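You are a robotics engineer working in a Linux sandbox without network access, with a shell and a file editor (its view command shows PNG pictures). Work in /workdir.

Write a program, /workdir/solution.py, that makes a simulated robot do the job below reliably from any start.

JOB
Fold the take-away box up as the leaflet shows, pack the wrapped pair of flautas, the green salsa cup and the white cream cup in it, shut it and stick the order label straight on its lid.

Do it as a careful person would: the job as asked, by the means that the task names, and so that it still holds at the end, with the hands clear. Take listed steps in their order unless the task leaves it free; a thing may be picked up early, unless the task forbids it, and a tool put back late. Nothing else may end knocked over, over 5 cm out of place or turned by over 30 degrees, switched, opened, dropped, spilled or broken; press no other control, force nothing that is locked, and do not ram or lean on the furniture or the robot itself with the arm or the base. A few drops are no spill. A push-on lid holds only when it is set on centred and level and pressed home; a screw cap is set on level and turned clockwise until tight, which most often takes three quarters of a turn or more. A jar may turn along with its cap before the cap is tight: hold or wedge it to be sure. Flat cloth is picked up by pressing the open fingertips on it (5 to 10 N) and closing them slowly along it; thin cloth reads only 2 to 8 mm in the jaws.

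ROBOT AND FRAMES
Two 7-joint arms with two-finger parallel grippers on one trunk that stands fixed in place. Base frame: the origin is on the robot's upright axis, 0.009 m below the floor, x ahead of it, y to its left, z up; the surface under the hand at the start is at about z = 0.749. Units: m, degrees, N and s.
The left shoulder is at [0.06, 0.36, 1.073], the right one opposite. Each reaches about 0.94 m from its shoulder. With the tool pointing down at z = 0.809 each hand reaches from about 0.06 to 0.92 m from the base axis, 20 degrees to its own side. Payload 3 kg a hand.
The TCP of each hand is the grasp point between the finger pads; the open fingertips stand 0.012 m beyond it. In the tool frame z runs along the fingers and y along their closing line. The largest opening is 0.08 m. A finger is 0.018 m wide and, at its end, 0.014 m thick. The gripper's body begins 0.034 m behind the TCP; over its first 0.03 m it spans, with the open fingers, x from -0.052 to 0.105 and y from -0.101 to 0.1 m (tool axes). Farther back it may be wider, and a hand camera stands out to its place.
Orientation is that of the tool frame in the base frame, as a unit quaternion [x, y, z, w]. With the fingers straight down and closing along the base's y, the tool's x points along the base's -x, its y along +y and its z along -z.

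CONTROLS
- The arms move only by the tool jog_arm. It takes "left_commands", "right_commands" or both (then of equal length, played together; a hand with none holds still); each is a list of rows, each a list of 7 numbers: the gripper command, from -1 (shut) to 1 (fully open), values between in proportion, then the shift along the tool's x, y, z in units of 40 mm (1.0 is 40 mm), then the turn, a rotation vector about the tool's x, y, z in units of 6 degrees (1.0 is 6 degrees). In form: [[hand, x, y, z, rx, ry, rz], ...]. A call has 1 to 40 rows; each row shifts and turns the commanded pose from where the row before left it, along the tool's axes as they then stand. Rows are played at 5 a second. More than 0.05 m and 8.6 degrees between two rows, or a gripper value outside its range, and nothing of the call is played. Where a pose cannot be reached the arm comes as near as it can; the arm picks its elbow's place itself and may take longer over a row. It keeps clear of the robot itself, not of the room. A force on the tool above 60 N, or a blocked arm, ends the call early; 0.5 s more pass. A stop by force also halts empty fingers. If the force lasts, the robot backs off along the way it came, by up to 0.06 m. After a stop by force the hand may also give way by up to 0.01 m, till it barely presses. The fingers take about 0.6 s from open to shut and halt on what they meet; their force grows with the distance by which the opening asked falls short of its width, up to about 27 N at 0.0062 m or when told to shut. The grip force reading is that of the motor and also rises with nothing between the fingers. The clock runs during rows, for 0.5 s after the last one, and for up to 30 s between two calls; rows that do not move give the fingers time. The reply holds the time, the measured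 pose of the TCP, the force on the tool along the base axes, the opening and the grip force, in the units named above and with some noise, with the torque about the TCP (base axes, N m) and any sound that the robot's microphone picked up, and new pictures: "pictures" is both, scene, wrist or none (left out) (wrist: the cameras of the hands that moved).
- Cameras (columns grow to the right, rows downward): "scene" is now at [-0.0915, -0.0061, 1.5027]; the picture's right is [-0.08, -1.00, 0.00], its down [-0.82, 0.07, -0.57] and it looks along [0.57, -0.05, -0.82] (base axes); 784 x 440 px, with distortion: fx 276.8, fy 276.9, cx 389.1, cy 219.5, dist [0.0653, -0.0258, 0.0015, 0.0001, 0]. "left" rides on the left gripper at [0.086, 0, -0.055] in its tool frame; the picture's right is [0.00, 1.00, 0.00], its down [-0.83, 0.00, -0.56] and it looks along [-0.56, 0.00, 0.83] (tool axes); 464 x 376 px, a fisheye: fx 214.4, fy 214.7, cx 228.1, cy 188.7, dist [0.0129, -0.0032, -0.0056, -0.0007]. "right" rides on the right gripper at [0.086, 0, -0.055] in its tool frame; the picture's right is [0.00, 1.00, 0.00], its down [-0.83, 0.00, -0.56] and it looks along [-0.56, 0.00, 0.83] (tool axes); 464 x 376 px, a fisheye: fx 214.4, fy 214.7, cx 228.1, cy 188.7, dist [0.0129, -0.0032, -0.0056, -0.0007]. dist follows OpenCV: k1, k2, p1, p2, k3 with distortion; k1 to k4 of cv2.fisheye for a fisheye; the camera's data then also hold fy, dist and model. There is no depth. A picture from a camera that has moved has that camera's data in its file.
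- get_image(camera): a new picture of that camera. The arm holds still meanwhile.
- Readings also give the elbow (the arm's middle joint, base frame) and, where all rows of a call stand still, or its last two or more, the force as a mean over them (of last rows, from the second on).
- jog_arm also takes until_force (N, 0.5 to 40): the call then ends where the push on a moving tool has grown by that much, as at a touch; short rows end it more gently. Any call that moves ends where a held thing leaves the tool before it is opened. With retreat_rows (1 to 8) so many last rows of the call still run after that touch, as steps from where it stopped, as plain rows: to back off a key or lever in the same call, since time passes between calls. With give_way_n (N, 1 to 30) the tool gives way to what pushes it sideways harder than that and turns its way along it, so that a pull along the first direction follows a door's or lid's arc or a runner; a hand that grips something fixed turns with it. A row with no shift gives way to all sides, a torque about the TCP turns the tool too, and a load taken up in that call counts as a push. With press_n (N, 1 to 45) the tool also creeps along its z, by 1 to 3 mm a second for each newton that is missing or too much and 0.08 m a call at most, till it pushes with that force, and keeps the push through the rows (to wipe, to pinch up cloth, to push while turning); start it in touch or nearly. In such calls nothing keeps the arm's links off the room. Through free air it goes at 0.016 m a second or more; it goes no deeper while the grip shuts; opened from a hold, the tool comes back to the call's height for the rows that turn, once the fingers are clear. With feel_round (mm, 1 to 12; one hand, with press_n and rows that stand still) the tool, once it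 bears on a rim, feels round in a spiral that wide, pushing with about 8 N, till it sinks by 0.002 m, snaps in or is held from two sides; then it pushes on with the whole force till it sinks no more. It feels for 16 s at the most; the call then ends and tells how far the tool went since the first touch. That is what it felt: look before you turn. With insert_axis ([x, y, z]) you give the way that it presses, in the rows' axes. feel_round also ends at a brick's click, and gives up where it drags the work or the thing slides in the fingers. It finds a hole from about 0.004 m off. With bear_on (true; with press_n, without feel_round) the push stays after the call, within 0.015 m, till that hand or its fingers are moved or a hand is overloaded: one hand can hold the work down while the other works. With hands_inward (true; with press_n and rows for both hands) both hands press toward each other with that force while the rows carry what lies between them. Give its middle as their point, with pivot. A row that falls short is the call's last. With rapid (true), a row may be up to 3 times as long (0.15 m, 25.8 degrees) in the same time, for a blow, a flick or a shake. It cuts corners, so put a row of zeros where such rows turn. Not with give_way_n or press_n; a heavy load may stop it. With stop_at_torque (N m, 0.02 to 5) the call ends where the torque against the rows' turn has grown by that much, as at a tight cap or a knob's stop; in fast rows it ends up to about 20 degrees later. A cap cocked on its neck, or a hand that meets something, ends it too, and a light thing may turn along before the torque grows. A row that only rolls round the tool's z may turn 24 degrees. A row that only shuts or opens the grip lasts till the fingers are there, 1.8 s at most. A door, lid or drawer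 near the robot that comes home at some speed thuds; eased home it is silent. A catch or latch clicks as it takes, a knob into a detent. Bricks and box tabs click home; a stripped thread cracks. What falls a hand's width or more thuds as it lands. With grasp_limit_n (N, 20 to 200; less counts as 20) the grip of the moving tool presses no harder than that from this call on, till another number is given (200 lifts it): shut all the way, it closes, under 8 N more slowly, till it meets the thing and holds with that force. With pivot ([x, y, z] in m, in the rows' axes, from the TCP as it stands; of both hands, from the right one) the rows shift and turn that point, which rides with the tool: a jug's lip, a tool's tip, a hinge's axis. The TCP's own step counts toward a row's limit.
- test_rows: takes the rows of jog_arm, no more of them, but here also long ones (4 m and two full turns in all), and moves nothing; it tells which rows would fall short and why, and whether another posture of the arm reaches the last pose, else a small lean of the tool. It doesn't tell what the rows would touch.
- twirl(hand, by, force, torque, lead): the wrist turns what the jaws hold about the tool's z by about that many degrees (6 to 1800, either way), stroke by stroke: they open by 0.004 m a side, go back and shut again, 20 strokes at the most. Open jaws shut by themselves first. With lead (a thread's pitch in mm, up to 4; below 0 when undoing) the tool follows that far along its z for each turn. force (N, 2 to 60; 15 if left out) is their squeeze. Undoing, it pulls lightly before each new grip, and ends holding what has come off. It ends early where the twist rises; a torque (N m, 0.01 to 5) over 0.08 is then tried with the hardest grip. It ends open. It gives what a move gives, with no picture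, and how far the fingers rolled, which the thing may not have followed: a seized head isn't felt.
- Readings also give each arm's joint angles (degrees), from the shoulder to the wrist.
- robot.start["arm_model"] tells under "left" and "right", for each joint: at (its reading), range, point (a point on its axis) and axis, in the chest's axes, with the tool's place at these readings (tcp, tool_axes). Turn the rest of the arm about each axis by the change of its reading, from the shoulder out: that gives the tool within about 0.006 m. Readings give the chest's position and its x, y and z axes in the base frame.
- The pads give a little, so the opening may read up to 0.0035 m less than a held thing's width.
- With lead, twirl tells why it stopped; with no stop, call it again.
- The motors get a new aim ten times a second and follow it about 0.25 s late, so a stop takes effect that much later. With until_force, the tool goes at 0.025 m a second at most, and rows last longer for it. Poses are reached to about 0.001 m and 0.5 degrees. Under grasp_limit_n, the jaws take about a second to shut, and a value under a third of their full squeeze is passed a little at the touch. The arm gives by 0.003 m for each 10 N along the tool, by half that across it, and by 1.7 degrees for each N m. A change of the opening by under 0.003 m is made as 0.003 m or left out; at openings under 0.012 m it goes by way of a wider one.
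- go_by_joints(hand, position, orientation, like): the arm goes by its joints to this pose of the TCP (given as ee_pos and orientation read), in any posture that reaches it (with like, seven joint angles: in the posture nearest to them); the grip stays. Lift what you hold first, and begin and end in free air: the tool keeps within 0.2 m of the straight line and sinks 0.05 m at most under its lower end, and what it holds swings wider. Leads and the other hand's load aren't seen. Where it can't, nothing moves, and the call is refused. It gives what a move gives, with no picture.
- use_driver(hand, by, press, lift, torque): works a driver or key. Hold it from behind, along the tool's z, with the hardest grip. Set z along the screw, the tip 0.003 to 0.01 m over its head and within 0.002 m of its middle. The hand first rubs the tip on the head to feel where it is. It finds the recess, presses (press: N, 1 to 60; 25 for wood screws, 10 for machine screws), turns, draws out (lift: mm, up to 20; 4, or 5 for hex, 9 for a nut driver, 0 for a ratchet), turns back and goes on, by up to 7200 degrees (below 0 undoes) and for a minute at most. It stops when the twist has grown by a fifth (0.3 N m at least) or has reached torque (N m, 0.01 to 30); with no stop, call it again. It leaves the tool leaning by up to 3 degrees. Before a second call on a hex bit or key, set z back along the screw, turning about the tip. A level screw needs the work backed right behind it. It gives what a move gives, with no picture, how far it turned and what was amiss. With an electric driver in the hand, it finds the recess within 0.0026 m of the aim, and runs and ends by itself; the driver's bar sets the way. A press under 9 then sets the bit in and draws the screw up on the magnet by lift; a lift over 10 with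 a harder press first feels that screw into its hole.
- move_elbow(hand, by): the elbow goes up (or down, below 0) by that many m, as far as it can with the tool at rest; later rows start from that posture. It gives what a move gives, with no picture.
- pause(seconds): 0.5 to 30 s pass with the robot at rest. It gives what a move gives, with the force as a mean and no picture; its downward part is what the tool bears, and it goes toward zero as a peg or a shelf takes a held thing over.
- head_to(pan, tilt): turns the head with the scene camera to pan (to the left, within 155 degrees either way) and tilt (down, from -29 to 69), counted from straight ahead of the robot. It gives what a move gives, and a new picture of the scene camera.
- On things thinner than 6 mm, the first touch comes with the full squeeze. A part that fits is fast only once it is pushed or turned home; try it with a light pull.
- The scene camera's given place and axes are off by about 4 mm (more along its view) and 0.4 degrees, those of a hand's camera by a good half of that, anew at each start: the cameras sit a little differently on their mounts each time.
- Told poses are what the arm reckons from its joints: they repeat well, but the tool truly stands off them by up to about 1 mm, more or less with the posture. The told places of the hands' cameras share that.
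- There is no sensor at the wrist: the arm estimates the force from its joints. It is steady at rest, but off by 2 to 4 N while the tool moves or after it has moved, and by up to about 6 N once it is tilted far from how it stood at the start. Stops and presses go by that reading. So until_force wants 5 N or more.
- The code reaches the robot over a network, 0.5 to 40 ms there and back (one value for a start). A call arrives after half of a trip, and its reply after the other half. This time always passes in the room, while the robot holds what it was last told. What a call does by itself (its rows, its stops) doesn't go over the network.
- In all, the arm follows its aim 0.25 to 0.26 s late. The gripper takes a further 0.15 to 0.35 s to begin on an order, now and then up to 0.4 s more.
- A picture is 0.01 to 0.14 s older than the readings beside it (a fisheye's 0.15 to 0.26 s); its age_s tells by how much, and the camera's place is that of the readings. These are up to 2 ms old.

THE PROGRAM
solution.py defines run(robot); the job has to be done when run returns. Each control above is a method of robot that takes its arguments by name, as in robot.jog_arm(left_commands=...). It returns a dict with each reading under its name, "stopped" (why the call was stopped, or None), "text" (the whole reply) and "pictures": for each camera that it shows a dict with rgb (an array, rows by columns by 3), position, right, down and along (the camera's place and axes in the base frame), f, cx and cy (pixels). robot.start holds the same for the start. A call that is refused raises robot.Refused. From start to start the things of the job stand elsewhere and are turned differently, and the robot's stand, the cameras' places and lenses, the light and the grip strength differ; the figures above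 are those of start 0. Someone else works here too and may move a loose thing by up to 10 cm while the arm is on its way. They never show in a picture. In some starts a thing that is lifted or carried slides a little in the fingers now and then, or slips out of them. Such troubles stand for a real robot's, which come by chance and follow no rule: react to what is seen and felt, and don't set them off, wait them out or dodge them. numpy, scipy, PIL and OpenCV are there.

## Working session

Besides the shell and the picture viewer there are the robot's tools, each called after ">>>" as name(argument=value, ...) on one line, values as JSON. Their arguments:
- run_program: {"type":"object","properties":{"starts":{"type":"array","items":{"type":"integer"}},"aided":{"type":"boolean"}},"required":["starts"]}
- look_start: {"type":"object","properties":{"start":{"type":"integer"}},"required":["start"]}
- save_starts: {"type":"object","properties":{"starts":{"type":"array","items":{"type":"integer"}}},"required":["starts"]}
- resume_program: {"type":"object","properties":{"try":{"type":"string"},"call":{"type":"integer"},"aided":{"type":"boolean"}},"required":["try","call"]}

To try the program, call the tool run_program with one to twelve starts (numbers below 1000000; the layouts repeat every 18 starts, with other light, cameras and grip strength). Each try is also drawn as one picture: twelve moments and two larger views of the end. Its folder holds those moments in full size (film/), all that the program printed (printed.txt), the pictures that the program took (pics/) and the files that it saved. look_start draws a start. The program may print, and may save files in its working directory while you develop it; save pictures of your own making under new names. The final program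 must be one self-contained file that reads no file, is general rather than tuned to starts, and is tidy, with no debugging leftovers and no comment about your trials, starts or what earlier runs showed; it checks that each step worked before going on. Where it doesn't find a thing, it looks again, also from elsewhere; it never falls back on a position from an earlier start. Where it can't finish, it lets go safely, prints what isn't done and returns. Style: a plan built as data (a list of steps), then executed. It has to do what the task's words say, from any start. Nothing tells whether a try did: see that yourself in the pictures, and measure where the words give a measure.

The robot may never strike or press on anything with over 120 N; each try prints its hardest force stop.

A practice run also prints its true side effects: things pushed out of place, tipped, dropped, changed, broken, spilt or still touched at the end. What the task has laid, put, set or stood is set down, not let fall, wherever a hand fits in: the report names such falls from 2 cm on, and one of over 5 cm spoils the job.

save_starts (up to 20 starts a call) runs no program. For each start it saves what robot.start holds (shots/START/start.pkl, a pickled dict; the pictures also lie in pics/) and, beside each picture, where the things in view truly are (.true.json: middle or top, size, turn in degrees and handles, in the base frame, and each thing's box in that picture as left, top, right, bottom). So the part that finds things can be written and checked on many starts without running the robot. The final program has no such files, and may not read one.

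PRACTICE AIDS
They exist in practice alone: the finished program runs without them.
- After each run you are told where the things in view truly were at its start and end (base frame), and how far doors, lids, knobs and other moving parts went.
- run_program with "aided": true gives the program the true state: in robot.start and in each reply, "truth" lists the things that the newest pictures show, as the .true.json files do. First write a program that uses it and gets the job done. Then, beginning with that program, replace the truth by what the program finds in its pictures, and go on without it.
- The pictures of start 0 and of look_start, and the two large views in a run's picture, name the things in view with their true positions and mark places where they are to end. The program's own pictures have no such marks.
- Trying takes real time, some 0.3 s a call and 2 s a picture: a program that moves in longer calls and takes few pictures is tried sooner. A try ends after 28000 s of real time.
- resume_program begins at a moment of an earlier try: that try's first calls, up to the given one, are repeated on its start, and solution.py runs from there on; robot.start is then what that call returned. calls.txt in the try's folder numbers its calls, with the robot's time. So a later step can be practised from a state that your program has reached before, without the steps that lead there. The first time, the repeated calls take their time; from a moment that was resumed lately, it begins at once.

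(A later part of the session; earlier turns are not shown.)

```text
truly, at the start (base frame, m): take-away box middle [0.479, 0.01, 0.746], turned -138.0 degrees; wrapped pair of flautas middle [0.495, 0.356, 0.766], turned -100.0 degrees; take-away box inside top [0.482, 0.007, 0.748], turned -138.0 degrees; green salsa cup middle [0.403, 0.411, 0.766], turned -100.0 degrees; white cream cup middle [0.39, 0.335, 0.766], turned -100.0 degrees; order label middle [0.518, -0.478, 0.82], turned -58.0 degrees; pink prep board middle [0.438, 0.366, 0.749], turned -100.0 degrees; striped tortilla cloth middle [0.698, 0.458, 0.763], its own corners [[0.804, 0.424, 0.749], [0.751, 0.503, 0.752], [0.65, 0.429, 0.752], [0.735, 0.455, 0.767]], 19% lying open; take-away box lid middle [0.603, -0.127, 0.746], turned to 0.0 degrees (shut 90.0, open 0.0); take-away box back wall middle [0.542, -0.059, 0.746], turned to -0.0 degrees (shut 90.0, open 0.0); take-away box left lid wing middle [0.685, -0.054, 0.746], turned to 0.0 degrees (shut 90.0, open 0.0); take-away box right lid wing middle [0.521, -0.202, 0.746], turned to 0.0 degrees (shut 90.0, open 0.0); take-away box tuck flap middle [0.661, -0.193, 0.746], turned to -0.0 degrees (shut 90.0, open 0.0); take-away box left front ear middle [0.509, 0.16, 0.746], turned to -0.0 degrees (shut 90.0, open 0.0); take-away box left back ear middle [0.632, 0.023, 0.746], turned to 0.0 degrees (shut 90.0, open 0.0); take-away box right back ear middle [0.45, -0.14, 0.746], turned to 0.0 degrees (shut 90.0, open 0.0)
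truly, at the end (base frame, m): take-away box middle [0.479, 0.01, 0.746], turned -138.0 degrees; wrapped pair of flautas middle [0.495, 0.356, 0.766], turned -100.0 degrees; take-away box inside top [0.482, 0.007, 0.748], turned -138.0 degrees; green salsa cup middle [0.403, 0.411, 0.766], turned -100.0 degrees; white cream cup middle [0.39, 0.335, 0.766], turned -100.0 degrees; order label middle [0.518, -0.478, 0.82], turned -58.0 degrees; take-away box left outer wall middle [0.576, 0.097, 0.746], turned to 0.0 degrees (shut 90.0, open 0.0); take-away box left front ear middle [0.509, 0.16, 0.746], turned to -0.0 degrees (shut 90.0, open 0.0); take-away box left wall top middle [0.602, 0.12, 0.746], turned to 0.0 degrees (shut 90.0, open 0.0); take-away box left inner wall middle [0.628, 0.143, 0.746], turned to 0.0 degrees (shut 90.0, open 0.0); label feeder middle [0.54, -0.464, 0.782], turned -58.0 degrees; take-away box front wall middle [0.417, 0.079, 0.746], turned to 0.0 degrees (shut 90.0, open 0.0); take-away box left back ear middle [0.632, 0.023, 0.746], turned to 0.0 degrees (shut 90.0, open 0.0); take-away box back wall middle [0.542, -0.059, 0.746], turned to -0.0 degrees (shut 90.0, open 0.0); take-away box left lid wing middle [0.685, -0.054, 0.746], turned to 0.0 degrees (shut 90.0, open 0.0); take-away box right front ear middle [0.327, -0.003, 0.746], turned to -0.0 degrees (shut 90.0, open 0.0)
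truly, parts that move: take-away box lid turns from 90 (shut) to 0 (open) degrees: 0 at the start, 0 to 0 on the way, 0 at the end; take-away box back wall turns from 90 (shut) to 0 (open) degrees: -0 at the start, -0 to -0 on the way, -0 at the end; take-away box left lid wing turns from 90 (shut) to 0 (open) degrees: 0 at the start, 0 to 0 on the way, 0 at the end; take-away box right lid wing turns from 90 (shut) to 0 (open) degrees: 0 at the start, 0 to 0 on the way, 0 at the end; take-away box tuck flap turns from 90 (shut) to 0 (open) degrees: -0 at the start, -0 to -0 on the way, -0 at the end; take-away box left front ear turns from 90 (shut) to 0 (open) degrees: -0 at the start, -0 to -0 on the way, -0 at the end; take-away box left back ear turns from 90 (shut) to 0 (open) degrees: 0 at the start, 0 to 0 on the way, 0 at the end; take-away box right back ear turns from 90 (shut) to 0 (open) degrees: 0 at the start, 0 to 0 on the way, 0 at the end
Trying to survey the table: the label is not to be seen
Trying to survey the table: the label is not to be seen
Not done: survey the table, slide the flat box to the table edge, take the front wall, bend the back and front walls up, hold the front wall, fold the right ears, raise the right side, lock the right side, change hands, turn the left arm, fold the left ears, raise the left side, lock the left side, let go, hold the left wall, make room, fold the right wing, let go, hold the right wall, make room, fold the left wing, make room, fold the tuck flap, let go, pack the flautas, push the flautas to the back, pack the salsa cup, push the salsa cup aside, pack the cream cup, hold the right wall, make room, raise the lid, lower the lid, hold the box down, shut the lid, check the lid, take the label, lay the label, press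 the label, check the lid

start 123: the program ran to its end; ended at 754 s after 497 calls; force stops 0; side effects: none; picture: runs/173_start123/film.png
truly, at the start (base frame, m): take-away box middle [0.488, -0.171, 0.737], turned -62.0 degrees; wrapped pair of flautas middle [0.589, 0.214, 0.757], turned 85.0 degrees; take-away box inside top [0.492, -0.169, 0.739], turned -62.0 degrees; green salsa cup middle [0.679, 0.163, 0.756], turned 85.0 degrees; white cream cup middle [0.686, 0.249, 0.756], turned 85.0 degrees; order label middle [0.495, -0.491, 0.811], turned -102.0 degrees; take-away box right front ear middle [0.466, -0.322, 0.737], turned to -0.0 degrees (shut 90.0, open 0.0); take-away box right outer wall middle [0.55, -0.285, 0.737], turned to 0.0 degrees (shut 90.0, open 0.0); take-away box right wall top middle [0.566, -0.316, 0.737], turned to 0.0 degrees (shut 90.0, open 0.0); take-away box front wall middle [0.407, -0.215, 0.737], turned to 0.0 degrees (shut 90.0, open 0.0); take-away box right inner wall middle [0.583, -0.346, 0.737], turned to 0.0 degrees (shut 90.0, open 0.0); label feeder middle [0.52, -0.497, 0.773], turned -102.0 degrees; pink prep board middle [0.643, 0.209, 0.74], turned 85.0 degrees; take-away box right back ear middle [0.627, -0.235, 0.737], turned to 0.0 degrees (shut 90.0, open 0.0); take-away box back wall middle [0.57, -0.127, 0.737], turned to -0.0 degrees (shut 90.0, open 0.0); take-away box left lid wing middle [0.599, 0.014, 0.737], turned to 0.0 degrees (shut 90.0, open 0.0)
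truly, at the end (base frame, m): order label middle [0.452, -0.054, 0.8], turned -89.0 degrees; take-away box right wall top middle [0.451, -0.114, 0.8], turned to 89.3 degrees (shut 90.0, open 0.0); take-away box lid middle [0.45, -0.019, 0.798], turned to 91.5 degrees (shut 90.0, open 0.0); take-away box left wall top middle [0.448, 0.076, 0.8], turned to 90.9 degrees (shut 90.0, open 0.0); take-away box back wall middle [0.51, -0.018, 0.769], turned to 90.7 degrees (shut 90.0, open 0.0); take-away box right outer wall middle [0.451, -0.118, 0.769], turned to 89.6 degrees (shut 90.0, open 0.0); take-away box right lid wing middle [0.452, -0.107, 0.775], turned to 89.1 degrees (shut 90.0, open 0.0); take-away box right inner wall middle [0.451, -0.111, 0.769], turned to 90.1 degrees (shut 90.0, open 0.0); take-away box left inner wall middle [0.448, 0.072, 0.769], turned to 88.5 degrees (shut 90.0, open 0.0); take-away box left outer wall middle [0.448, 0.079, 0.769], turned to 89.6 degrees (shut 90.0, open 0.0); take-away box tuck flap middle [0.391, -0.02, 0.768], turned to 88.1 degrees (shut 90.0, open 0.0); take-away box front wall middle [0.387, -0.02, 0.769], turned to 89.4 degrees (shut 90.0, open 0.0); pink prep board middle [0.643, 0.21, 0.74], turned 85.0 degrees; label feeder middle [0.52, -0.497, 0.773], turned -103.0 degrees
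truly, parts that move: take-away box right front ear turns from 90 (shut) to 0 (open) degrees: -0 at the start, -0 to 140.3 on the way, 89.5 at the end; take-away box right outer wall turns from 90 (shut) to 0 (open) degrees: 0 at the start, -0.1 to 90.9 on the way, 89.6 at the end; take-away box right wall top turns from 90 (shut) to 0 (open) degrees: 0 at the start, 0 to 98.1 on the way, 89.3 at the end; take-away box front wall turns from 90 (shut) to 0 (open) degrees: 0 at the start, -13.4 to 89.9 on the way, 89.4 at the end; take-away box right inner wall turns from 90 (shut) to 0 (open) degrees: 0 at the start, 0 to 110.5 on the way, 90.1 at the end; take-away box right back ear turns from 90 (shut) to 0 (open) degrees: 0 at the start, 0 to 132.8 on the way, 89.5 at the end; take-away box back wall turns from 90 (shut) to 0 (open) degrees: -0 at the start, -0 to 134.3 on the way, 90.7 at the end; take-away box left lid wing turns from 90 (shut) to 0 (open) degrees: 0 at the start, -5.3 to 143.1 on the way, 89.1 at the end
The box is folded, packed, shut and labelled.

start 124: the program ran to its end; ended at 770 s after 515 calls; force stops 0; side effects: none; picture: runs/173_start124/film.png
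truly, at the start (base frame, m): take-away box middle [0.429, -0.102, 0.738], turned -96.0 degrees; wrapped pair of flautas middle [0.469, 0.309, 0.757], turned -12.0 degrees; take-away box inside top [0.433, -0.103, 0.739], turned -96.0 degrees; green salsa cup middle [0.41, 0.23, 0.758], turned -12.0 degrees; white cream cup middle [0.49, 0.213, 0.758], turned -12.0 degrees; order label middle [0.426, -0.557, 0.811], turned -72.0 degrees; take-away box right lid wing middle [0.602, -0.232, 0.738], turned to 0.0 degrees (shut 90.0, open 0.0); take-away box right back ear middle [0.507, -0.234, 0.738], turned to 0.0 degrees (shut 90.0, open 0.0); take-away box lid middle [0.613, -0.122, 0.738], turned to -0.0 degrees (shut 90.0, open 0.0); take-away box back wall middle [0.522, -0.112, 0.738], turned to -0.0 degrees (shut 90.0, open 0.0); take-away box right outer wall middle [0.415, -0.232, 0.738], turned to 0.0 degrees (shut 90.0, open 0.0); take-away box right wall top middle [0.412, -0.266, 0.738], turned to 0.0 degrees (shut 90.0, open 0.0); take-away box tuck flap middle [0.7, -0.132, 0.738], turned to -0.0 degrees (shut 90.0, open 0.0); take-away box right inner wall middle [0.408, -0.3, 0.738], turned to 0.0 degrees (shut 90.0, open 0.0); take-away box left lid wing middle [0.625, -0.013, 0.738], turned to 0.0 degrees (shut 90.0, open 0.0); striped tortilla cloth middle [0.695, 0.37, 0.754], its own corners [[0.8, 0.332, 0.74], [0.75, 0.413, 0.743], [0.646, 0.344, 0.744], [0.732, 0.366, 0.759]], 19% lying open
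truly, at the end (base frame, m): order label middle [0.464, -0.057, 0.8], turned -88.0 degrees; take-away box right wall top middle [0.463, -0.116, 0.801], turned to 88.9 degrees (shut 90.0, open 0.0); take-away box lid middle [0.461, -0.021, 0.798], turned to 91.5 degrees (shut 90.0, open 0.0); take-away box left wall top middle [0.458, 0.074, 0.801], turned to 89.4 degrees (shut 90.0, open 0.0); take-away box back wall middle [0.522, -0.02, 0.769], turned to 90.7 degrees (shut 90.0, open 0.0); take-away box right outer wall middle [0.463, -0.12, 0.77], turned to 89.6 degrees (shut 90.0, open 0.0); take-away box right lid wing middle [0.463, -0.108, 0.775], turned to 89.1 degrees (shut 90.0, open 0.0); take-away box right inner wall middle [0.463, -0.112, 0.77], turned to 90.5 degrees (shut 90.0, open 0.0); take-away box left inner wall middle [0.458, 0.07, 0.77], turned to 89.9 degrees (shut 90.0, open 0.0); take-away box left outer wall middle [0.458, 0.078, 0.77], turned to 89.6 degrees (shut 90.0, open 0.0); take-away box tuck flap middle [0.402, -0.022, 0.768], turned to 88.1 degrees (shut 90.0, open 0.0); take-away box front wall middle [0.399, -0.022, 0.769], turned to 89.4 degrees (shut 90.0, open 0.0); pink prep board middle [0.459, 0.259, 0.74], turned -12.0 degrees; label feeder middle [0.451, -0.549, 0.774], turned -72.0 degrees; box leaflet middle [0.892, -0.057, 0.869], turned -93.0 degrees; striped tortilla cloth middle [0.695, 0.37, 0.754], its own corners [[0.8, 0.332, 0.74], [0.75, 0.413, 0.743], [0.646, 0.344, 0.744], [0.732, 0.366, 0.759]], 19% lying open
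truly, parts that move: take-away box right lid wing turns from 90 (shut) to 0 (open) degrees: 0 at the start, -0.1 to 145.1 on the way, 89.1 at the end; take-away box right back ear turns from 90 (shut) to 0 (open) degrees: 0 at the start, 0 to 131.6 on the way, 89.5 at the end; take-away box lid turns from 90 (shut) to 0 (open) degrees: -0 at the start, -100.1 to 91.5 on the way, 91.5 at the end; take-away box back wall turns from 90 (shut) to 0 (open) degrees: -0 at the start, -0 to 135.4 on the way, 90.7 at the end; take-away box right outer wall turns from 90 (shut) to 0 (open) degrees: 0 at the start, 0 to 90.9 on the way, 89.6 at the end; take-away box right wall top turns from 90 (shut) to 0 (open) degrees: 0 at the start, 0 to 99.4 on the way, 88.9 at the end; take-away box tuck flap turns from 90 (shut) to 0 (open) degrees: -0 at the start, -0 to 124.4 on the way, 88.1 at the end; take-away box right inner wall turns from 90 (shut) to 0 (open) degrees: 0 at the start, 0 to 112.5 on the way, 90.5 at the end
Trying to pack the salsa cup: the salsa cup is no longer to be seen
The box is folded, packed, shut and labelled.

start 130: the program ran to its end; ended at 766 s after 511 calls; force stops 0; side effects: none; picture: runs/173_start130/film.png
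truly, at the start (base frame, m): take-away box middle [0.425, -0.015, 0.746], turned -76.0 degrees; wrapped pair of flautas middle [0.558, 0.384, 0.766], turned -82.0 degrees; take-away box inside top [0.429, -0.014, 0.747], turned -76.0 degrees; green salsa cup middle [0.46, 0.411, 0.765], turned -82.0 degrees; white cream cup middle [0.471, 0.332, 0.765], turned -82.0 degrees; order label middle [0.485, -0.372, 0.819], turned -89.0 degrees; pink prep board middle [0.505, 0.377, 0.748], turned -82.0 degrees; take-away box left inner wall middle [0.377, 0.178, 0.746], turned to 0.0 degrees (shut 90.0, open 0.0); take-away box left back ear middle [0.485, 0.126, 0.746], turned to 0.0 degrees (shut 90.0, open 0.0); take-away box front wall middle [0.335, -0.038, 0.746], turned to 0.0 degrees (shut 90.0, open 0.0); take-away box left wall top middle [0.386, 0.145, 0.746], turned to 0.0 degrees (shut 90.0, open 0.0); take-away box left lid wing middle [0.579, 0.136, 0.746], turned to 0.0 degrees (shut 90.0, open 0.0); take-away box right outer wall middle [0.456, -0.142, 0.746], turned to 0.0 degrees (shut 90.0, open 0.0); take-away box back wall middle [0.516, 0.007, 0.746], turned to -0.0 degrees (shut 90.0, open 0.0); take-away box right front ear middle [0.365, -0.156, 0.746], turned to -0.0 degrees (shut 90.0, open 0.0); take-away box left outer wall middle [0.394, 0.111, 0.746], turned to 0.0 degrees (shut 90.0, open 0.0)
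truly, at the end (base frame, m): order label middle [0.46, 0.079, 0.808], turned -88.0 degrees; take-away box right wall top middle [0.46, 0.02, 0.809], turned to 88.0 degrees (shut 90.0, open 0.0); take-away box lid middle [0.458, 0.116, 0.806], turned to 91.5 degrees (shut 90.0, open 0.0); take-away box left wall top middle [0.454, 0.211, 0.809], turned to 90.6 degrees (shut 90.0, open 0.0); take-away box back wall middle [0.518, 0.118, 0.777], turned to 90.7 degrees (shut 90.0, open 0.0); take-away box right outer wall middle [0.46, 0.017, 0.777], turned to 89.6 degrees (shut 90.0, open 0.0); take-away box right lid wing middle [0.46, 0.028, 0.783], turned to 89.1 degrees (shut 90.0, open 0.0); take-away box right inner wall middle [0.46, 0.024, 0.778], turned to 91.4 degrees (shut 90.0, open 0.0); take-away box left inner wall middle [0.454, 0.207, 0.778], turned to 88.7 degrees (shut 90.0, open 0.0); take-away box left outer wall middle [0.454, 0.214, 0.777], turned to 89.6 degrees (shut 90.0, open 0.0); take-away box tuck flap middle [0.398, 0.114, 0.776], turned to 88.1 degrees (shut 90.0, open 0.0); take-away box front wall middle [0.395, 0.114, 0.777], turned to 89.4 degrees (shut 90.0, open 0.0); pink prep board middle [0.504, 0.376, 0.748], turned -82.0 degrees; label feeder middle [0.511, -0.372, 0.782], turned -89.0 degrees; box leaflet middle [0.891, -0.002, 0.877], turned -90.0 degrees
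truly, parts that move: take-away box left inner wall turns from 90 (shut) to 0 (open) degrees: 0 at the start, 0 to 111.3 on the way, 88.7 at the end; take-away box left back ear turns from 90 (shut) to 0 (open) degrees: 0 at the start, 0 to 136.8 on the way, 89.5 at the end; take-away box front wall turns from 90 (shut) to 0 (open) degrees: 0 at the start, -11 to 89.6 on the way, 89.4 at the end; take-away box left wall top turns from 90 (shut) to 0 (open) degrees: 0 at the start, 0 to 99.6 on the way, 90.6 at the end; take-away box left lid wing turns from 90 (shut) to 0 (open) degrees: 0 at the start, -3.8 to 144 on the way, 89.1 at the end; take-away box right outer wall turns from 90 (shut) to 0 (open) degrees: 0 at the start, 0 to 90.9 on the way, 89.6 at the end; take-away box back wall turns from 90 (shut) to 0 (open) degrees: -0 at the start, -0 to 131.1 on the way, 90.7 at the end; take-away box right front ear turns from 90 (shut) to 0 (open) degrees: -0 at the start, -0 to 139.8 on the way, 89.5 at the end
The box is folded, packed, shut and labelled.
```

```bash
cd /workdir && ls runs/173_start119 runs/173_start119/pics && cat runs/173_start119/printed.txt && cat runs/173_start119/calls.txt | head -40 && grep -n "def " src/e_find.py
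```

```text
runs/173_start119:
calls.txt
film
film.png
pics
printed.txt
solution.py

runs/173_start119/pics:
000_left.json
000_left.png
000_right.json
000_right.png
000_scene.json
000_scene.png
003_left.json
003_left.png
004_right.json
004_right.png
008_left.json
008_left.png
009_right.json
009_right.png
012_left.json
012_left.png
013_right.json
013_right.png
018_right.json
018_right.png
021_right.json
021_right.png
025_right.json
025_right.png
028_right.json
028_right.png
032_right.json
032_right.png
036_left.json
036_left.png
037_right.json
037_right.png
040_left.json
040_left.png
041_right.json
041_right.png
045_left.json
045_left.png
046_right.json
046_right.png
050_right.json
050_right.png
053_right.json
053_right.png
057_right.json
057_right.png
060_right.json
060_right.png
065_right.json
065_right.png
Trying to survey the table: the label is not to be seen
Trying to survey the table: the label is not to be seen
Not done: survey the table, slide the flat box to the table edge, take the front wall, bend the back and front walls up, hold the front wall, fold the right ears, raise the right side, lock the right side, change hands, turn the left arm, fold the left ears, raise the left side, lock the left side, let go, hold the left wall, make room, fold the right wing, let go, hold the right wall, make room, fold the left wing, make room, fold the tuck flap, let go, pack the flautas, push the flautas to the back, pack the salsa cup, push the salsa cup aside, pack the cream cup, hold the right wall, make room, raise the lid, lower the lid, hold the box down, shut the lid, check the lid, take the label, lay the label, press the label, check the lid
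1 3.1 s jog_arm
2 4.1 s pause
3 4.1 s get_image
4 4.1 s get_image
5 7.0 s jog_arm
6 8.0 s pause
7 8.0 s get_image
8 8.0 s get_image
9 10.6 s jog_arm
10 11.6 s pause
11 11.6 s get_image
12 11.6 s get_image
13 17.1 s jog_arm
14 18.5 s go_by_joints
15 19.5 s pause
16 19.5 s get_image
17 20.7 s jog_arm
18 21.7 s pause
19 21.7 s get_image
20 23.3 s jog_arm
21 24.3 s pause
22 24.3 s get_image
23 26.4 s jog_arm
24 27.4 s pause
25 27.4 s get_image
26 29.6 s jog_arm
27 30.6 s pause
28 30.6 s get_image
29 36.7 s jog_arm
30 37.7 s pause
31 37.7 s get_image
32 37.7 s get_image
33 40.6 s jog_arm
34 41.6 s pause
35 41.6 s get_image
36 41.6 s get_image
37 44.3 s jog_arm
38 45.3 s pause
39 45.3 s get_image
40 45.3 s get_image
22:def box_faces(frame, angles):
26:def hanging_label(droop, sag):
33:def find_table_edge(views, height):
52:def rim(polygon):
60:    def __init__(self, robot, arms):
66:    def views_in(self, reply):
70:    def look(self, *cameras):
74:    def find_blank(self, views):
81:    def gauge(self, views, height_slack):
91:    def find_box(self, views, *loose):
93:        def shape(values):
96:        def fit_from(frame, bent=1.0):
116:    def find_lid(self, views):
118:        def shape(values):
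126:    def find_board(self, views, middle, reach=160):
128:        def shape(values):
138:    def depth_on_board(self, place):
142:    def find_food(self, views, name, middle, reach):
151:    def find_held_flautas(self, views, grip):
156:    def measure_cup(self, views, frame):
163:    def find_label(self, views, middle, reach=160):
170:    def fit_label(self, views, frame):
175:    def find_held_label(self, views, grip):
```

```bash
cd /workdir && cat src/e_find.py
```

```text
# ---------------------------------------------------------------- finding the things

BOARD, FOOD_HEIGHT, FLAUTAS_WIDTH, FEEDER_HEIGHT = 8.0, 25.0, 50.0, 75.0
FLAUTAS, SALSA, CREAM = 'flautas', 'salsa cup', 'cream cup'
LABEL = rectangle(-57, 57, -38, 38)
FEEDER = rectangle(-34, 85, -60, 60)
FLAUTA_ENDS = [rectangle(-64, -32, -24, 24), rectangle(32, 64, -24, 24)]
PATTERNS = {
    'label': [('grey', [LABEL, FEEDER, FEEDER - (0, 0, FEEDER_HEIGHT)], 30, 0.5), ('light', [LABEL], 14, 1.0)],
    'board': [('pink', [rectangle(-86, 86, -101, 101)], 20, 1.0)],
    FLAUTAS: [('orange', FLAUTA_ENDS, 9, 0.6), ('checked', [rectangle(-25, 25, -25, 25, 8)], 14, 0.5)],
    'flautas end': [('warm', [rectangle(-22, 22, 51, 69)], 0, 1.0), ('warm', [rectangle(-22, 22, 69, 81)], 0, -1.0)],
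    SALSA: [('lime', [disc(27)], 9, 0.5), ('deep lime', [disc(27)], 9, 0.4), ('pale', [disc(27)], 9, 0.2),
            ('deep lime', [disc(17)], 0, -0.5), ('light', [disc(18)], 7, 0.8)],
    CREAM: [('pale', [disc(27)], 9, 0.45), ('light', [disc(27)], 9, 0.55), ('white', [disc(27)], 9, 0.22),
            ('deep lime', [disc(27)], 0, -1.5)],
}


def box_faces(frame, angles):
    return [frame.to_base(face) for skin in (-CARD / 2, CARD / 2) for face in folded(angles, skin)]


def hanging_label(droop, sag):
    """The label's outline from a level grip on its near right corner: it droops along and sags across."""
    slopes = droop * (1 - (1 - ramp(np.arange(12), 0.8, 11)) ** 3)
    spine = np.cumsum([(-9, 0, 0)] + [9.5 * np.array((cos(slope), 0, -sin(slope))) for slope in slopes], 0)
    return np.vstack([spine - (0, 12, 0), spine[::-1] + (0, 64, 0)]) @ rx(-sag).T


def find_table_edge(views, height):
    """A frame on the table's near edge, with x into the table: the straight step in colour that all views share."""
    grid = level_grid((345, -50, height), (165, 330), 3.0)
    steps, weights = 0, 0.5
    for view in views:
        colours, known = view.plan(np.log(view.rgb + 30), grid)
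        step, known = colours[4:] - colours[:-4], known[4:] * known[:-4]
        steps, weights = steps + known * np.minimum(np.linalg.norm(step, axis=2) + step[..., 0], 0.5), weights + known
    steps, across = np.float32(steps / weights), grid[0, :, 1] - grid[0, :, 1].mean()
    best = (None, 0.2)
    for yaw in np.arange(-15, 15.1, 0.5):
        rows = np.arange(len(steps))[:, None] - across * np.tan(np.radians(yaw)) / 3
        along = sample(steps, np.stack([np.indices(rows.shape)[1], rows], -1))
        scores = ndimage.uniform_filter1d(np.percentile(along, 45, axis=1), 3)
        if scores.max() > best[1]:
            best = Frame(*grid[scores.argmax() + 2].mean(0), yaw), scores.max()
    return best[0]


def rim(polygon):
    """Points all along a polygon's outline."""
    return np.vstack(np.linspace(polygon, np.roll(polygon, -1, 0), 40))


class Eyes:
    """Takes pictures and keeps what they told about the things."""

    def __init__(self, robot, arms):
        self.robot, self.arms = robot, arms
        self.mounts = {camera: np.zeros(6) for camera in ('scene', 'left', 'right')}
        self.box, self.creases = None, {}
        self.label, self.board, self.food = None, None, {}

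    def views_in(self, reply):
        hands = {name: self.arms.measured(side, self.arms.width(side)) for side, name in NAME.items()}
        return [View(camera, picture, self.mounts[camera], hands) for camera, picture in reply['pictures'].items()]

    def look(self, *cameras):
        self.arms.rest(0.5)
        return [view for camera in cameras for view in self.views_in(self.robot.get_image(camera=camera))]

    def find_blank(self, views):
        frame, score = scan(views, [('green', folded({}), 25, 1)], (500, 0, 745), (300, 450), range(-180, 180, 5), 5.0)
        if score > 0.6:
            self.box = frame
            self.gauge([view for view in views if view.camera != 'scene'], 15)
        return self.box

    def gauge(self, views, height_slack):
        """Fits the flat blank and the mounts of the hand cameras to views from several sides."""
        fit = Fit(views, lambda values: box_faces(Frame(*values), {}), [*self.box.origin, self.box.yaw],
                  [20, 20, height_slack, 6], 'green', adjust=('left', 'right'))
        if fit.share < 0.8:
            raise Trouble('the views of the flat box do not agree')
        self.box = Frame(*fit.values)
        for camera, mount in fit.mounts.items():
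            self.mounts[camera][:] = mount

    def find_box(self, views, *loose):
        """Measures the box's place and the angles of the named creases. Tells how far the place was off."""
        def shape(values):
            return box_faces(Frame(*values[:2], old.origin[2], values[2]), {**self.creases, **dict(zip(loose, values[3:]))})

        def fit_from(frame, bent=1.0):
            return Fit(views, shape, [*frame.origin[:2], frame.yaw, *[bent * self.creases.get(name, 0) for name in loose]],
                       [10, 10, 4] + [12] * len(loose), 'green')

        old = self.box
        fit = fit_from(old)
        if fit.share < 0.8:
            faces = folded(self.creases)
            lift = (0, 0, np.vstack(faces)[:, 2].mean())
            frame, _ = scan(views[:1], [('green', [face - lift for face in faces], 25, 1)], old.origin + lift, 130,
                            old.yaw + np.arange(-45, 46, 5), 4.0)
            fit = max(fit, fit_from(frame), key=lambda f: f.share)
            sprung_back = max((fit_from(old, bent) for bent in (0.75, 0.5, 0.25)), key=lambda f: f.share)
            fit = sprung_back if sprung_back.share > fit.share + 0.1 else fit
        if fit.share < 0.5:
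            raise Trouble('the box does not look as it should')
        self.box = Frame(*fit.values[:2], old.origin[2], fit.values[2])
        self.creases.update(zip(loose, fit.values[3:]))
        return self.box.gap(old)

    def find_lid(self, views):
        """Measures the box with its lid and tuck flap, however far the lid stands open."""
        def shape(values):
            return box_faces(self.box, {**self.creases, 'lid': values[0], 'tuck': values[1]})

        guesses = ((-25, 70), (0, 70), (20, 70), (38, 70), (55, 60), (72, 100), (90, 90))
        fit = max((Fit(views, shape, guess, [12, 12], 'green') for guess in guesses), key=lambda f: f.share)
        self.creases.update(zip(('lid', 'tuck'), fit.values))
        self.find_box(views, 'lid', 'tuck')

    def find_board(self, views, middle, reach=160):
        """The corners of the board that the food lies on."""
        def shape(values):
            x, y, yaw, length, width = values
            return [Frame(x, y, middle[2], yaw).to_base(rectangle(-length, length, -width, width, z)) for z in (0, -BOARD)]

        frame, score = scan(views, PATTERNS['board'], middle, reach, range(-90, 90, 6), 5.0)
        if score < 0.35:
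            return None
        fit = Fit(views, shape, [*frame.origin[:2], frame.yaw, 86, 101], [15, 15, 6, 10, 10], 'pink', (24, 14, 8, 4))
        return shape(fit.values)[0]

    def depth_on_board(self, place):
        """How far inside the board's edge a place lies."""
        return cv2.pointPolygonTest(np.float32(self.board[:, :2]), place[:2].tolist(), True)

    def find_food(self, views, name, middle, reach):
        """The frame of a piece of food, with the origin under its middle, at the given middle's height."""
        lift = (0, 0, 0.6 * FOOD_HEIGHT if name == FLAUTAS else FOOD_HEIGHT)
        frame, score = scan(views, PATTERNS[name], np.add(middle, lift), reach, range(-90, 90, 6) if name == FLAUTAS else (0,))
        if score < (0.33 if reach > 30 else 0.22):
            return None
        frame, _ = scan(views, PATTERNS[name], frame.origin, 8, frame.yaw + np.arange(-6, 7) if name == FLAUTAS else (0,), 1.0)
        return Frame(*(frame.origin - lift), frame.yaw)

    def find_held_flautas(self, views, grip):
        """How far the flautas, held over the box, have slid toward the camera."""
        frame, score = scan(views, PATTERNS['flautas end'], grip.origin, (4, 28), (grip.yaw,), 1.0)
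        return grip.from_base(frame.origin)[1] if score > 0.25 else None

    def measure_cup(self, views, frame):
        """The diameter of a cup's lid."""
        fits = [Fit(views, lambda values: [disc(values[3])[::2] * 1.008 + values[:3]],
                    [*frame.to_base((0, 0, FOOD_HEIGHT - 1.5)), radius], [4, 4, 2, 4], reaches=(6, 4, 3))
                for radius in (31, 29, 27, 25)]
        return 2 * max(fits, key=lambda fit: fit.share - ramp(abs(fit.values[3] - 27.5), 4, 8)).values[3]

    def find_label(self, views, middle, reach=160):
        """The frame of the label on its feeder, with x toward its far end."""
        frame, score = scan(views, PATTERNS['label'], middle, reach, range(-72, 73, 4), 4.0)
        if score < 0.35:
            return None
        return frame if views[0].camera == 'scene' else self.fit_label(views, frame)

    def fit_label(self, views, frame):
        fit = Fit(views, lambda values: [Frame(*values[:2], frame.origin[2], values[2]).to_base(LABEL)],
                  [*frame.origin[:2], frame.yaw], [8, 8, 5], reaches=(10, 5, 3))
        return Frame(*fit.values[:2], frame.origin[2], fit.values[2]) if fit.share > 0.4 else None

    def find_held_label(self, views, grip):
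        """The frame in which the label hangs; it is that of the grip if the label has not slid."""
        fits = [Fit(views, lambda values: [Frame(*values[:2], grip.origin[2], values[2]).to_base(hanging_label(*values[3:]))],
                    [*grip.origin[:2], grip.yaw + turn, 17, 8], [8, 8, 6, 6, 3], 'pale', (24, 14, 8, 4, 3))
                for turn in (0, -12, 12)]
        fit = max(fits, key=lambda fit: round(fit.share, 1))
        return Frame(*fit.values[:2], grip.origin[2], fit.values[2]) if fit.share > 0.6 else None
```

```bash
cd /workdir && cat src/d_sight.py && sed -n 1,120p src/g_job.py
```

```text
# ---------------------------------------------------------------- pictures

def ramp(value, low, high):
    return np.clip((value - low) / (high - low), 0, 1)


def rectangle(x0, x1, y0, y1, z=0.0):
    return np.array([(x0, y0, z), (x1, y0, z), (x1, y1, z), (x0, y1, z)], float)


def disc(radius):
    angles = np.arange(0, 360, 10)
    return radius * np.stack([cos(angles), sin(angles), np.zeros(len(angles))], 1)


def hand_blocks(opening):
    """Point clouds, in tool axes from the fingertips, whose hulls enclose a hand."""
    def block(xs, ys, ups):
        return np.array([(x, y, -up) for x in xs for y in ys for up in ups], float)

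    half = opening / 2
    parts = [block((-20, 19), (y, y + 26), (47, 110)) for y in range(-104, 104, 26)]
    for s in (-1, 1):
        parts.append(np.vstack([block((-11, 11), (s * (half - 2), s * (half + 15)), (-2,)),
                                block((-12, 12), (s * (half - 2), s * (half + 28)), (35, 50))]))
    return parts, [block((-55, 45), (-45, 45), (50, 280)), block((30, 112), (-18, 18), (55, 110))]


class View:
    """A picture with its camera. The mount holds the camera's shift and turn from its told place."""

    def __init__(self, camera, picture, mount, hands):
        self.camera, self.lens, self.mount = camera, picture, mount
        self.rgb = cv2.GaussianBlur(np.asarray(picture['rgb'], np.float32), (0, 0), 0.7)
        self.position = 1000 * np.asarray(picture['position'], float)
        self.axes = np.array([picture['right'], picture['down'], picture['along']], float)
        self.paints = {}
        rows, columns = np.indices(self.rgb.shape[:2])
        inside = np.hypot(columns - picture['cx'], rows - picture['cy']) < picture['f'] * 1.06
        self.clear = np.float32(inside | (picture['model'] != 'fisheye'))
        for name, hand in hands.items():
            near, far = hand_blocks(hand.opening)
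            for part in near if name == camera else near + far:
                points = hand.place + part @ hand.axes.T
                if np.all((points - self.position) @ self.axes[2] > -20):
                    cv2.fillConvexPoly(self.clear, cv2.convexHull(np.int32(self.project(points))), 0.0)

    def project(self, points, mount=None):
        mount = self.mount if mount is None else mount
        ray = (np.asarray(points, float) - self.position) @ self.axes.T - mount[:3]
        x, y, z = np.moveaxis(ray - np.cross(np.radians(mount[3:]), ray), -1, 0)
        k = self.lens['dist']
        if self.lens['model'] == 'fisheye':
            r = np.hypot(x, y) + 1e-9
            angle = np.arctan2(r, z)
            scale = angle * np.polyval([*k[::-1], 1], np.minimum(angle, 1.3) ** 2) / r
            x, y = x * scale, y * scale
        else:
            z = np.maximum(z, np.hypot(x, y) / 20 + 1e-6)
            x, y = x / z, y / z
            r2 = np.minimum(x * x + y * y, 3.0)
            scale = np.polyval([k[4], k[1], k[0], 1], r2) + 2 * k[2] * y + 2 * k[3] * x
            x, y = x * scale + k[3] * r2, y * scale + k[2] * r2
        return np.stack([self.lens['f'] * x + self.lens['cx'], self.lens['fy'] * y + self.lens['cy']], -1)

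    def paint(self, name):
        """How much each pixel is of the named colour, from 0 to 1."""
        if name not in self.paints:
            self.paints[name] = np.float32(PAINTS[name](*np.moveaxis(self.rgb + 4, -1, 0)))
        return self.paints[name]

    def plan(self, image, grid):
        """The image as seen at a grid of points, and where it is known."""
        pixels = self.project(grid)
        return sample(image, pixels), sample(self.clear, pixels)


def sample(image, pixels):
    return cv2.remap(image, np.float32(pixels[..., 0]), np.float32(pixels[..., 1]), cv2.INTER_LINEAR)


def greyness(r, g, b):
    return np.minimum(np.minimum(r, g), b) / np.maximum(np.maximum(r, g), b)


def filled(paint):
    return np.maximum(paint, ndimage.binary_erosion(ndimage.binary_fill_holes(paint > 0.4)))


def roughness(image):
    return cv2.blur(np.abs(image - cv2.GaussianBlur(image, (0, 0), 4)), (9, 9))


PAINTS = {
    'green': lambda r, g, b: ramp(1 - np.maximum(r, b) / g, 0.05, 0.15),
    'lime': lambda r, g, b: ramp(g / r, 0.9, 1.0) * ramp(1 - b / g, 0.12, 0.28) * ramp(r / b, 1.0, 1.15),
    'deep lime': lambda r, g, b: ramp(g / r, 0.95, 1.05) * ramp(1 - b / g, 0.28, 0.42),
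    'pink': lambda r, g, b: filled(ramp(r / g, 1.2, 1.35) * ramp((r - g) / np.maximum(r - b, 1), 0.68, 0.8)),
    'orange': lambda r, g, b: ramp(1 - b / r, 0.38, 0.6) * ramp(g / b, 1.15, 1.35) * ramp(r / g, 1.1, 1.25),
    'warm': lambda r, g, b: ramp(r / g, 0.95, 1.15),
    'white': lambda r, g, b: ramp(greyness(r, g, b), 0.72, 0.86) * ramp(g, 60, 200),
    'pale': lambda r, g, b: ramp(g / np.maximum(r, b), 0.8, 0.95) * ramp(r, 60, 130),
    'checked': lambda r, g, b: ramp(roughness(g / r), 0.04, 0.1) * ramp(cv2.blur(r / np.maximum(g, b), (9, 9)), 1.05, 1.15),
    'grey': lambda r, g, b: ramp(greyness(r + 25, g + 25, b + 25), 0.68, 0.9),
    'light': lambda r, g, b: np.minimum(np.minimum(r, g), b) / 255,
}


def level_grid(middle, reach, cell):
    """Points of a level plane around the middle; rows run along x, columns along y."""
    xs, ys = (cell * np.arange(-(n // cell), n // cell + 1) for n in np.broadcast_to(reach, 2))
    return np.stack([*np.meshgrid(xs, ys, indexing='ij'), np.zeros((len(xs), len(ys)))], -1) + middle


def scan(views, pattern, middle, reach, yaws=(0,), cell=2.0):
    """Slides and turns a pattern over a level plane. Gives the best frame and its score.

    The pattern lists (paint, polygons, margin, weight): the polygons are to show the paint,
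    and a margin around them is not.
    """
    size = cell * np.ceil(max(np.linalg.norm(np.vstack(polygons), axis=1).max() + margin
                              for _, polygons, margin, _ in pattern) / cell)
    places, grid = level_grid(middle, reach, cell), level_grid(middle, np.add(reach, size), cell)
    eye = np.mean([view.position for view in views], 0) - middle
    maps = {}
    for paint in {part[0] for part in pattern}:
        seen, known = np.swapaxes([view.plan(view.paint(paint), grid) for view in views], 0, 1)
        maps[paint] = ((seen * known).sum(0) + 0.003) / (known.sum(0) + 0.01)
    best = (None, -np.inf)
    for yaw in yaws:
        scores = 0
        for paint, polygons, margin, weight in pattern:
            outside = np.ones((2 * round(size / cell) + 1,) * 2, np.uint8)
            for polygon in polygons:
                rays = polygon @ rz(yaw).T - eye
                flat = eye - rays * eye[2] / np.minimum(rays[:, 2:], -eye[2] / 4)
                cv2.fillPoly(outside, [np.int32(np.round((flat[:, 1::-1] + size) / cell * 16))], 0, shift=4)
            distance = cell * cv2.distanceTransform(outside, cv2.DIST_L2, 5)
            inner, ring = distance == 0, (distance > 0) & (distance <= margin)
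            template = np.float32(inner / inner.sum() - ring / max(ring.sum(), 1))
            scores = scores + weight * cv2.matchTemplate(maps[paint], template, cv2.TM_CCORR)
        if scores.max() > best[1]:
            best = Frame(*places[np.unravel_index(scores.argmax(), scores.shape)], yaw), float(scores.max())
    return best


def trace(view, polygons, paint, reach):
    """Follows the outline of some polygons in a picture and finds the edge that is near it.

    Gives for each find its blend of the polygons' corners, the edge's pixel and the normal,
    and how many places were tried.
    """
    corners = np.vstack(polygons)
    ends = np.cumsum([len(polygon) for polygon in polygons])
    following = np.concatenate([np.roll(ring, -1) for ring in np.split(np.arange(len(corners)), ends[:-1])])
    counts = np.ceil(np.linalg.norm(corners[following] - corners, axis=1) / 7 + 1e-6).astype(int)
    first = np.repeat(np.arange(len(corners)), counts)
    starts = np.concatenate([np.arange(n) / n for n in counts])[:, None]
    own, rise = np.eye(len(corners))[first], np.eye(len(corners))[following[first]] - np.eye(len(corners))[first]
    blend = own + (starts + 0.5 / counts[first, None]) * rise
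    begins, pixels = view.project((own + starts * rise) @ corners), view.project(blend @ corners)
    normals = (pixels - begins)[:, ::-1] * (1, -1)
    normals /= np.linalg.norm(normals, axis=1, keepdims=True) + 1e-9

    cover = np.zeros([3 * n for n in view.clear.shape], np.uint8)
    for ring in np.split(begins, np.cumsum(counts)[ends[:-1] - 1]):
        cv2.fillPoly(cover, [np.int32(np.round(ring * 24))], 255, shift=3)
    near = sample(cover, 3 * (pixels[:, None] + np.array([-5, -3, -0.7, 0.7, 3, 5])[:, None] * normals[:, None])) > 127
    outward, inward = near[:, :2].all(1) & ~near[:, 3:].any(1), near[:, 4:].all(1) & ~near[:, :3].any(1)
    normals[inward] *= -1
    offsets = np.arange(-reach - 3, reach + 3.1, 0.5)
    lines = pixels[:, None] + offsets[:, None] * normals[:, None]
    known = ndimage.minimum_filter1d(sample(view.clear, lines), 13) > 0.99
    tried = (outward | inward) & known[:, len(offsets) // 2]

    colours = sample(view.rgb, lines)
    if paint:
        shares = sample(view.paint(paint), lines)
        steps = (shares[:, :-12] + shares[:, 4:-8] - shares[:, 8:-4] - shares[:, 12:]) / 2
    else:
        steps = np.sqrt(np.linalg.norm(np.log((colours[:, 3:-9] + 20) / (colours[:, 9:-3] + 20)), axis=2)) * 1.5
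    steps = steps * known[:, 6:-6]
    pick = np.argmax(steps * (1 - 0.3 * np.abs(offsets[6:-6]) / reach), 1)
    each = np.arange(len(pick))
    window = colours[each[:, None], pick[:, None] + np.arange(13)]
    contrast = window[:, 0] - window[:, -1]
    mix = np.einsum('ijk,ik->ij', window - window[:, -1:], contrast) / (np.sum(contrast ** 2, 1, keepdims=True) + 1e-6)
    edges = pixels + (offsets[pick] + 0.5 * (np.clip(mix, 0, 1).sum(1) - 0.5))[:, None] * normals
    found = tried & (steps[each, pick] > 0.4)
    return blend[found], edges[found], normals[found], int(tried.sum())


class Fit:
    """Fits a shape's outline to the edges in some pictures.

    The shape makes polygons from the values; the slack tells how far each value may be off.
    It finds the values and the share of the outline that lies on an edge.
    The mounts of the cameras named in adjust are fitted too.
    """

    def __init__(self, views, shape, guess, slack, paint=None, reaches=(14, 8, 4, 3), adjust=()):
        count = len(guess)
        prior = np.concatenate([guess, np.zeros(6 * len(adjust))])
        slack = np.concatenate([slack, np.tile([2, 2, 3, 0.2, 0.2, 0.2], len(adjust))])
        change = np.zeros(len(prior))

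        def misses(change):
            values = prior + slack * change
            corners = np.vstack(shape(values[:count]))
            mounts = dict(zip(adjust, values[count:].reshape(-1, 6)))
            return np.concatenate([np.sum((view.project(blend @ corners, mounts.get(view.camera)) - edges) * normals, 1)
                                   for view, (blend, edges, normals, _) in zip(views, finds)])

        for reach in reaches:
            finds = [trace(view, shape((prior + slack * change)[:count]), paint, reach) for view in views]
            for _ in range(4):
                miss = misses(change)
                slopes = np.stack([(misses(change + 1e-3 * unit) - miss) / 1e-3 for unit in np.eye(len(change))], 1)
                weighted = slopes.T / (1 + (miss / (0.3 * reach)) ** 2) / max(4, reach)
                firmness = weighted @ slopes + np.eye(len(change))
                change = change - np.linalg.solve(firmness, weighted @ miss + change)
        values = prior + slack * change
        self.values, self.mounts = values[:count], dict(zip(adjust, values[count:].reshape(-1, 6)))
        self.share = np.sum(np.abs(misses(change)) < 2) / max(sum(find[3] for find in finds), 20)


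# ---------------------------------------------------------------- the work

Load = namedtuple('Load', 'grip spot')


def both(*aims):
    return {side: list(aims) for side in NAME}


def need(condition, trouble):
    if not condition:
        raise Trouble(trouble)


class Job:
    """The steps of the job. Each raises Trouble where it did not work."""

    def __init__(self, robot):
        self.robot = robot
        self.arms = Arms(robot)
        self.eyes = Eyes(robot, self.arms)
        self.gauge_views, self.edge, self.work_x = [], None, None
        self.holder = None  # the side whose hand holds the box
        self.bearing = None  # the aim with which the right hand holds the box down
        self.astride = False  # whether the left hand holds the lid
        self.load = None  # the food in the left hand
        self.cup_width = None
        self.slips = 0  # how many times the food at hand slid out of the fingers
        self.label_slip = 0, 0  # how far the held label lies ahead and is turned

    def move(self, paths, frame=None, **options):
        return self.arms.move({side: [aim.on(side) for aim in aims] for side, aims in paths.items()},
                              frame or self.eyes.box, **options)

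    def hand(self, side, frame=None):
        return lambda *aims, **options: self.move({side: aims}, frame, **options)

    def stand_by(self, side, *aims):
        """Takes a free hand through open air to where it waits or looks."""
        self.hand(side)(*aims)
        self.arms.untwist(side)

    def here(self, side):
        """The hand's aim in the box frame, written for the right hand."""
        aim, box = self.arms.aim[side], self.eyes.box
        return Aim(box.from_base(aim.at((0, 0, 0))), rz(-box.yaw) @ aim.attitude, aim.opening).on(side)

    def see_box(self, sides, *loose):
        """Measures the box with the cameras of these free hands; where that fails, again from higher up."""
        cameras = [NAME[side] for side in sides]
        try:
            return self.eyes.find_box(self.eyes.look(*cameras), *loose)
        except Trouble:
            aims = {side: self.arms.aim[side] for side in sides}
            self.arms.move({side: [aim.but((0, 0, 80))] for side, aim in aims.items()}, speed=120)
            views = self.eyes.look(*cameras, 'scene')
            return self.eyes.find_box(views, *loose)

    def box_moved(self, sides, *loose):
        """Checks that the box still stands where it was, and follows it if not."""
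        known = self.eyes.box
        if self.see_box(sides, *loose) > 6:
            return True
        self.eyes.box = known
        return False

    def search(self, side, places, height, find, what):
        """Looks down on one place after the other, till find gives something for the views and the place."""
        for place in places:
            self.arms.move({side: [looking_at(side, place, self.eyes.box.origin[2] + height)]})
            self.arms.untwist(side)
            found = find(self.eyes.look(NAME[side]), place)
            if found is not None:
                return found
        raise Trouble(f'the {what} is not to be seen')

    def holds(self, side, least, most, what):
        """Checks a grip by its width, and limits its force till the hand opens again."""
        need(least < self.arms.width(side) < most, f'the {NAME[side]} hand does not hold {what}')
        if self.arms.squeeze(side) > HOLDING_FORCE + 3:
            self.hand(side)(self.here(side), grasp_limit_n=HOLDING_FORCE)

    def pinch(self, side, aim, what):
        """Grips a single card. The jaws first set it straight, since a plain shut halts on slanted card."""
        for openings in ((3.2,), (12, 4.2), (12, 3.2)):
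            for opening in openings:
                self.hand(side)(aim.but(opening=opening), wait=4)
            self.hand(side)(aim.but(opening=0), wait=1)
            if self.arms.width(side) < 3.6:
                break
        self.holds(side, 1.5, 5, what)

    def roomy_place(self, x, left_reach, right_reach, y=-20.0):
        """The box's frame at that x, as near y as the board and the label feeder allow."""
        board, feeder = rim(self.eyes.board), rim(self.eyes.label.to_base(FEEDER))
        most = np.min(board[:, 1] - np.interp(board[:, 0] - x, *left_reach))
        least = np.max(feeder[:, 1] + np.interp(feeder[:, 0] - x, *right_reach))
        spare = np.clip((most - least) / 2, 0, 15)
        return Frame(x, min(max(y, least + spare), most - spare), self.eyes.box.origin[2], 0)

    def carry(self, side, left_reach, right_reach):
        """Takes the held box to where the next work has room. It is lifted a little, or its contents would wander."""
        hand, grip = self.hand(side), self.here(side)
        hand(grip.but((0, 0, 2.5)))
        self.eyes.box = self.roomy_place(self.work_x, left_reach, right_reach)
        hand(grip.but((0, 0, 2.5)), speed=60)
        hand(grip)
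        self.holds(side, 7, 12, 'the side wall')

    def back_off(self):
        """The hands that don't hold the box draw back along their fingers and rise."""
        clear = (self.eyes.box.origin[2] if self.eyes.box else 0) + 150
        for side in NAME:
            aim = self.arms.aim[side]
            if side != self.holder and aim.place[2] < clear:
                out = aim.but(back=50)
                self.arms.move({side: [out, out.but((0, 0, max(clear - out.place[2], 0)))]}, speed=80)
```

```bash
cd /workdir && python -c "
from PIL import Image
d='runs/173_start119/pics/'
s=Image.open(d+'000_scene.png')
ims=[Image.open(d+n+'_right.png') for n in ('018','021','025','028')]
W=Image.new('RGB',(464*3,440+376))
W.paste(s,(0,0)); W.paste(ims[0],(928,0))
for i,im in enumerate(ims[1:]): W.paste(im,(464*i,440))
W.save('tmp/v119.png')
"
```

```text
(no output)
```

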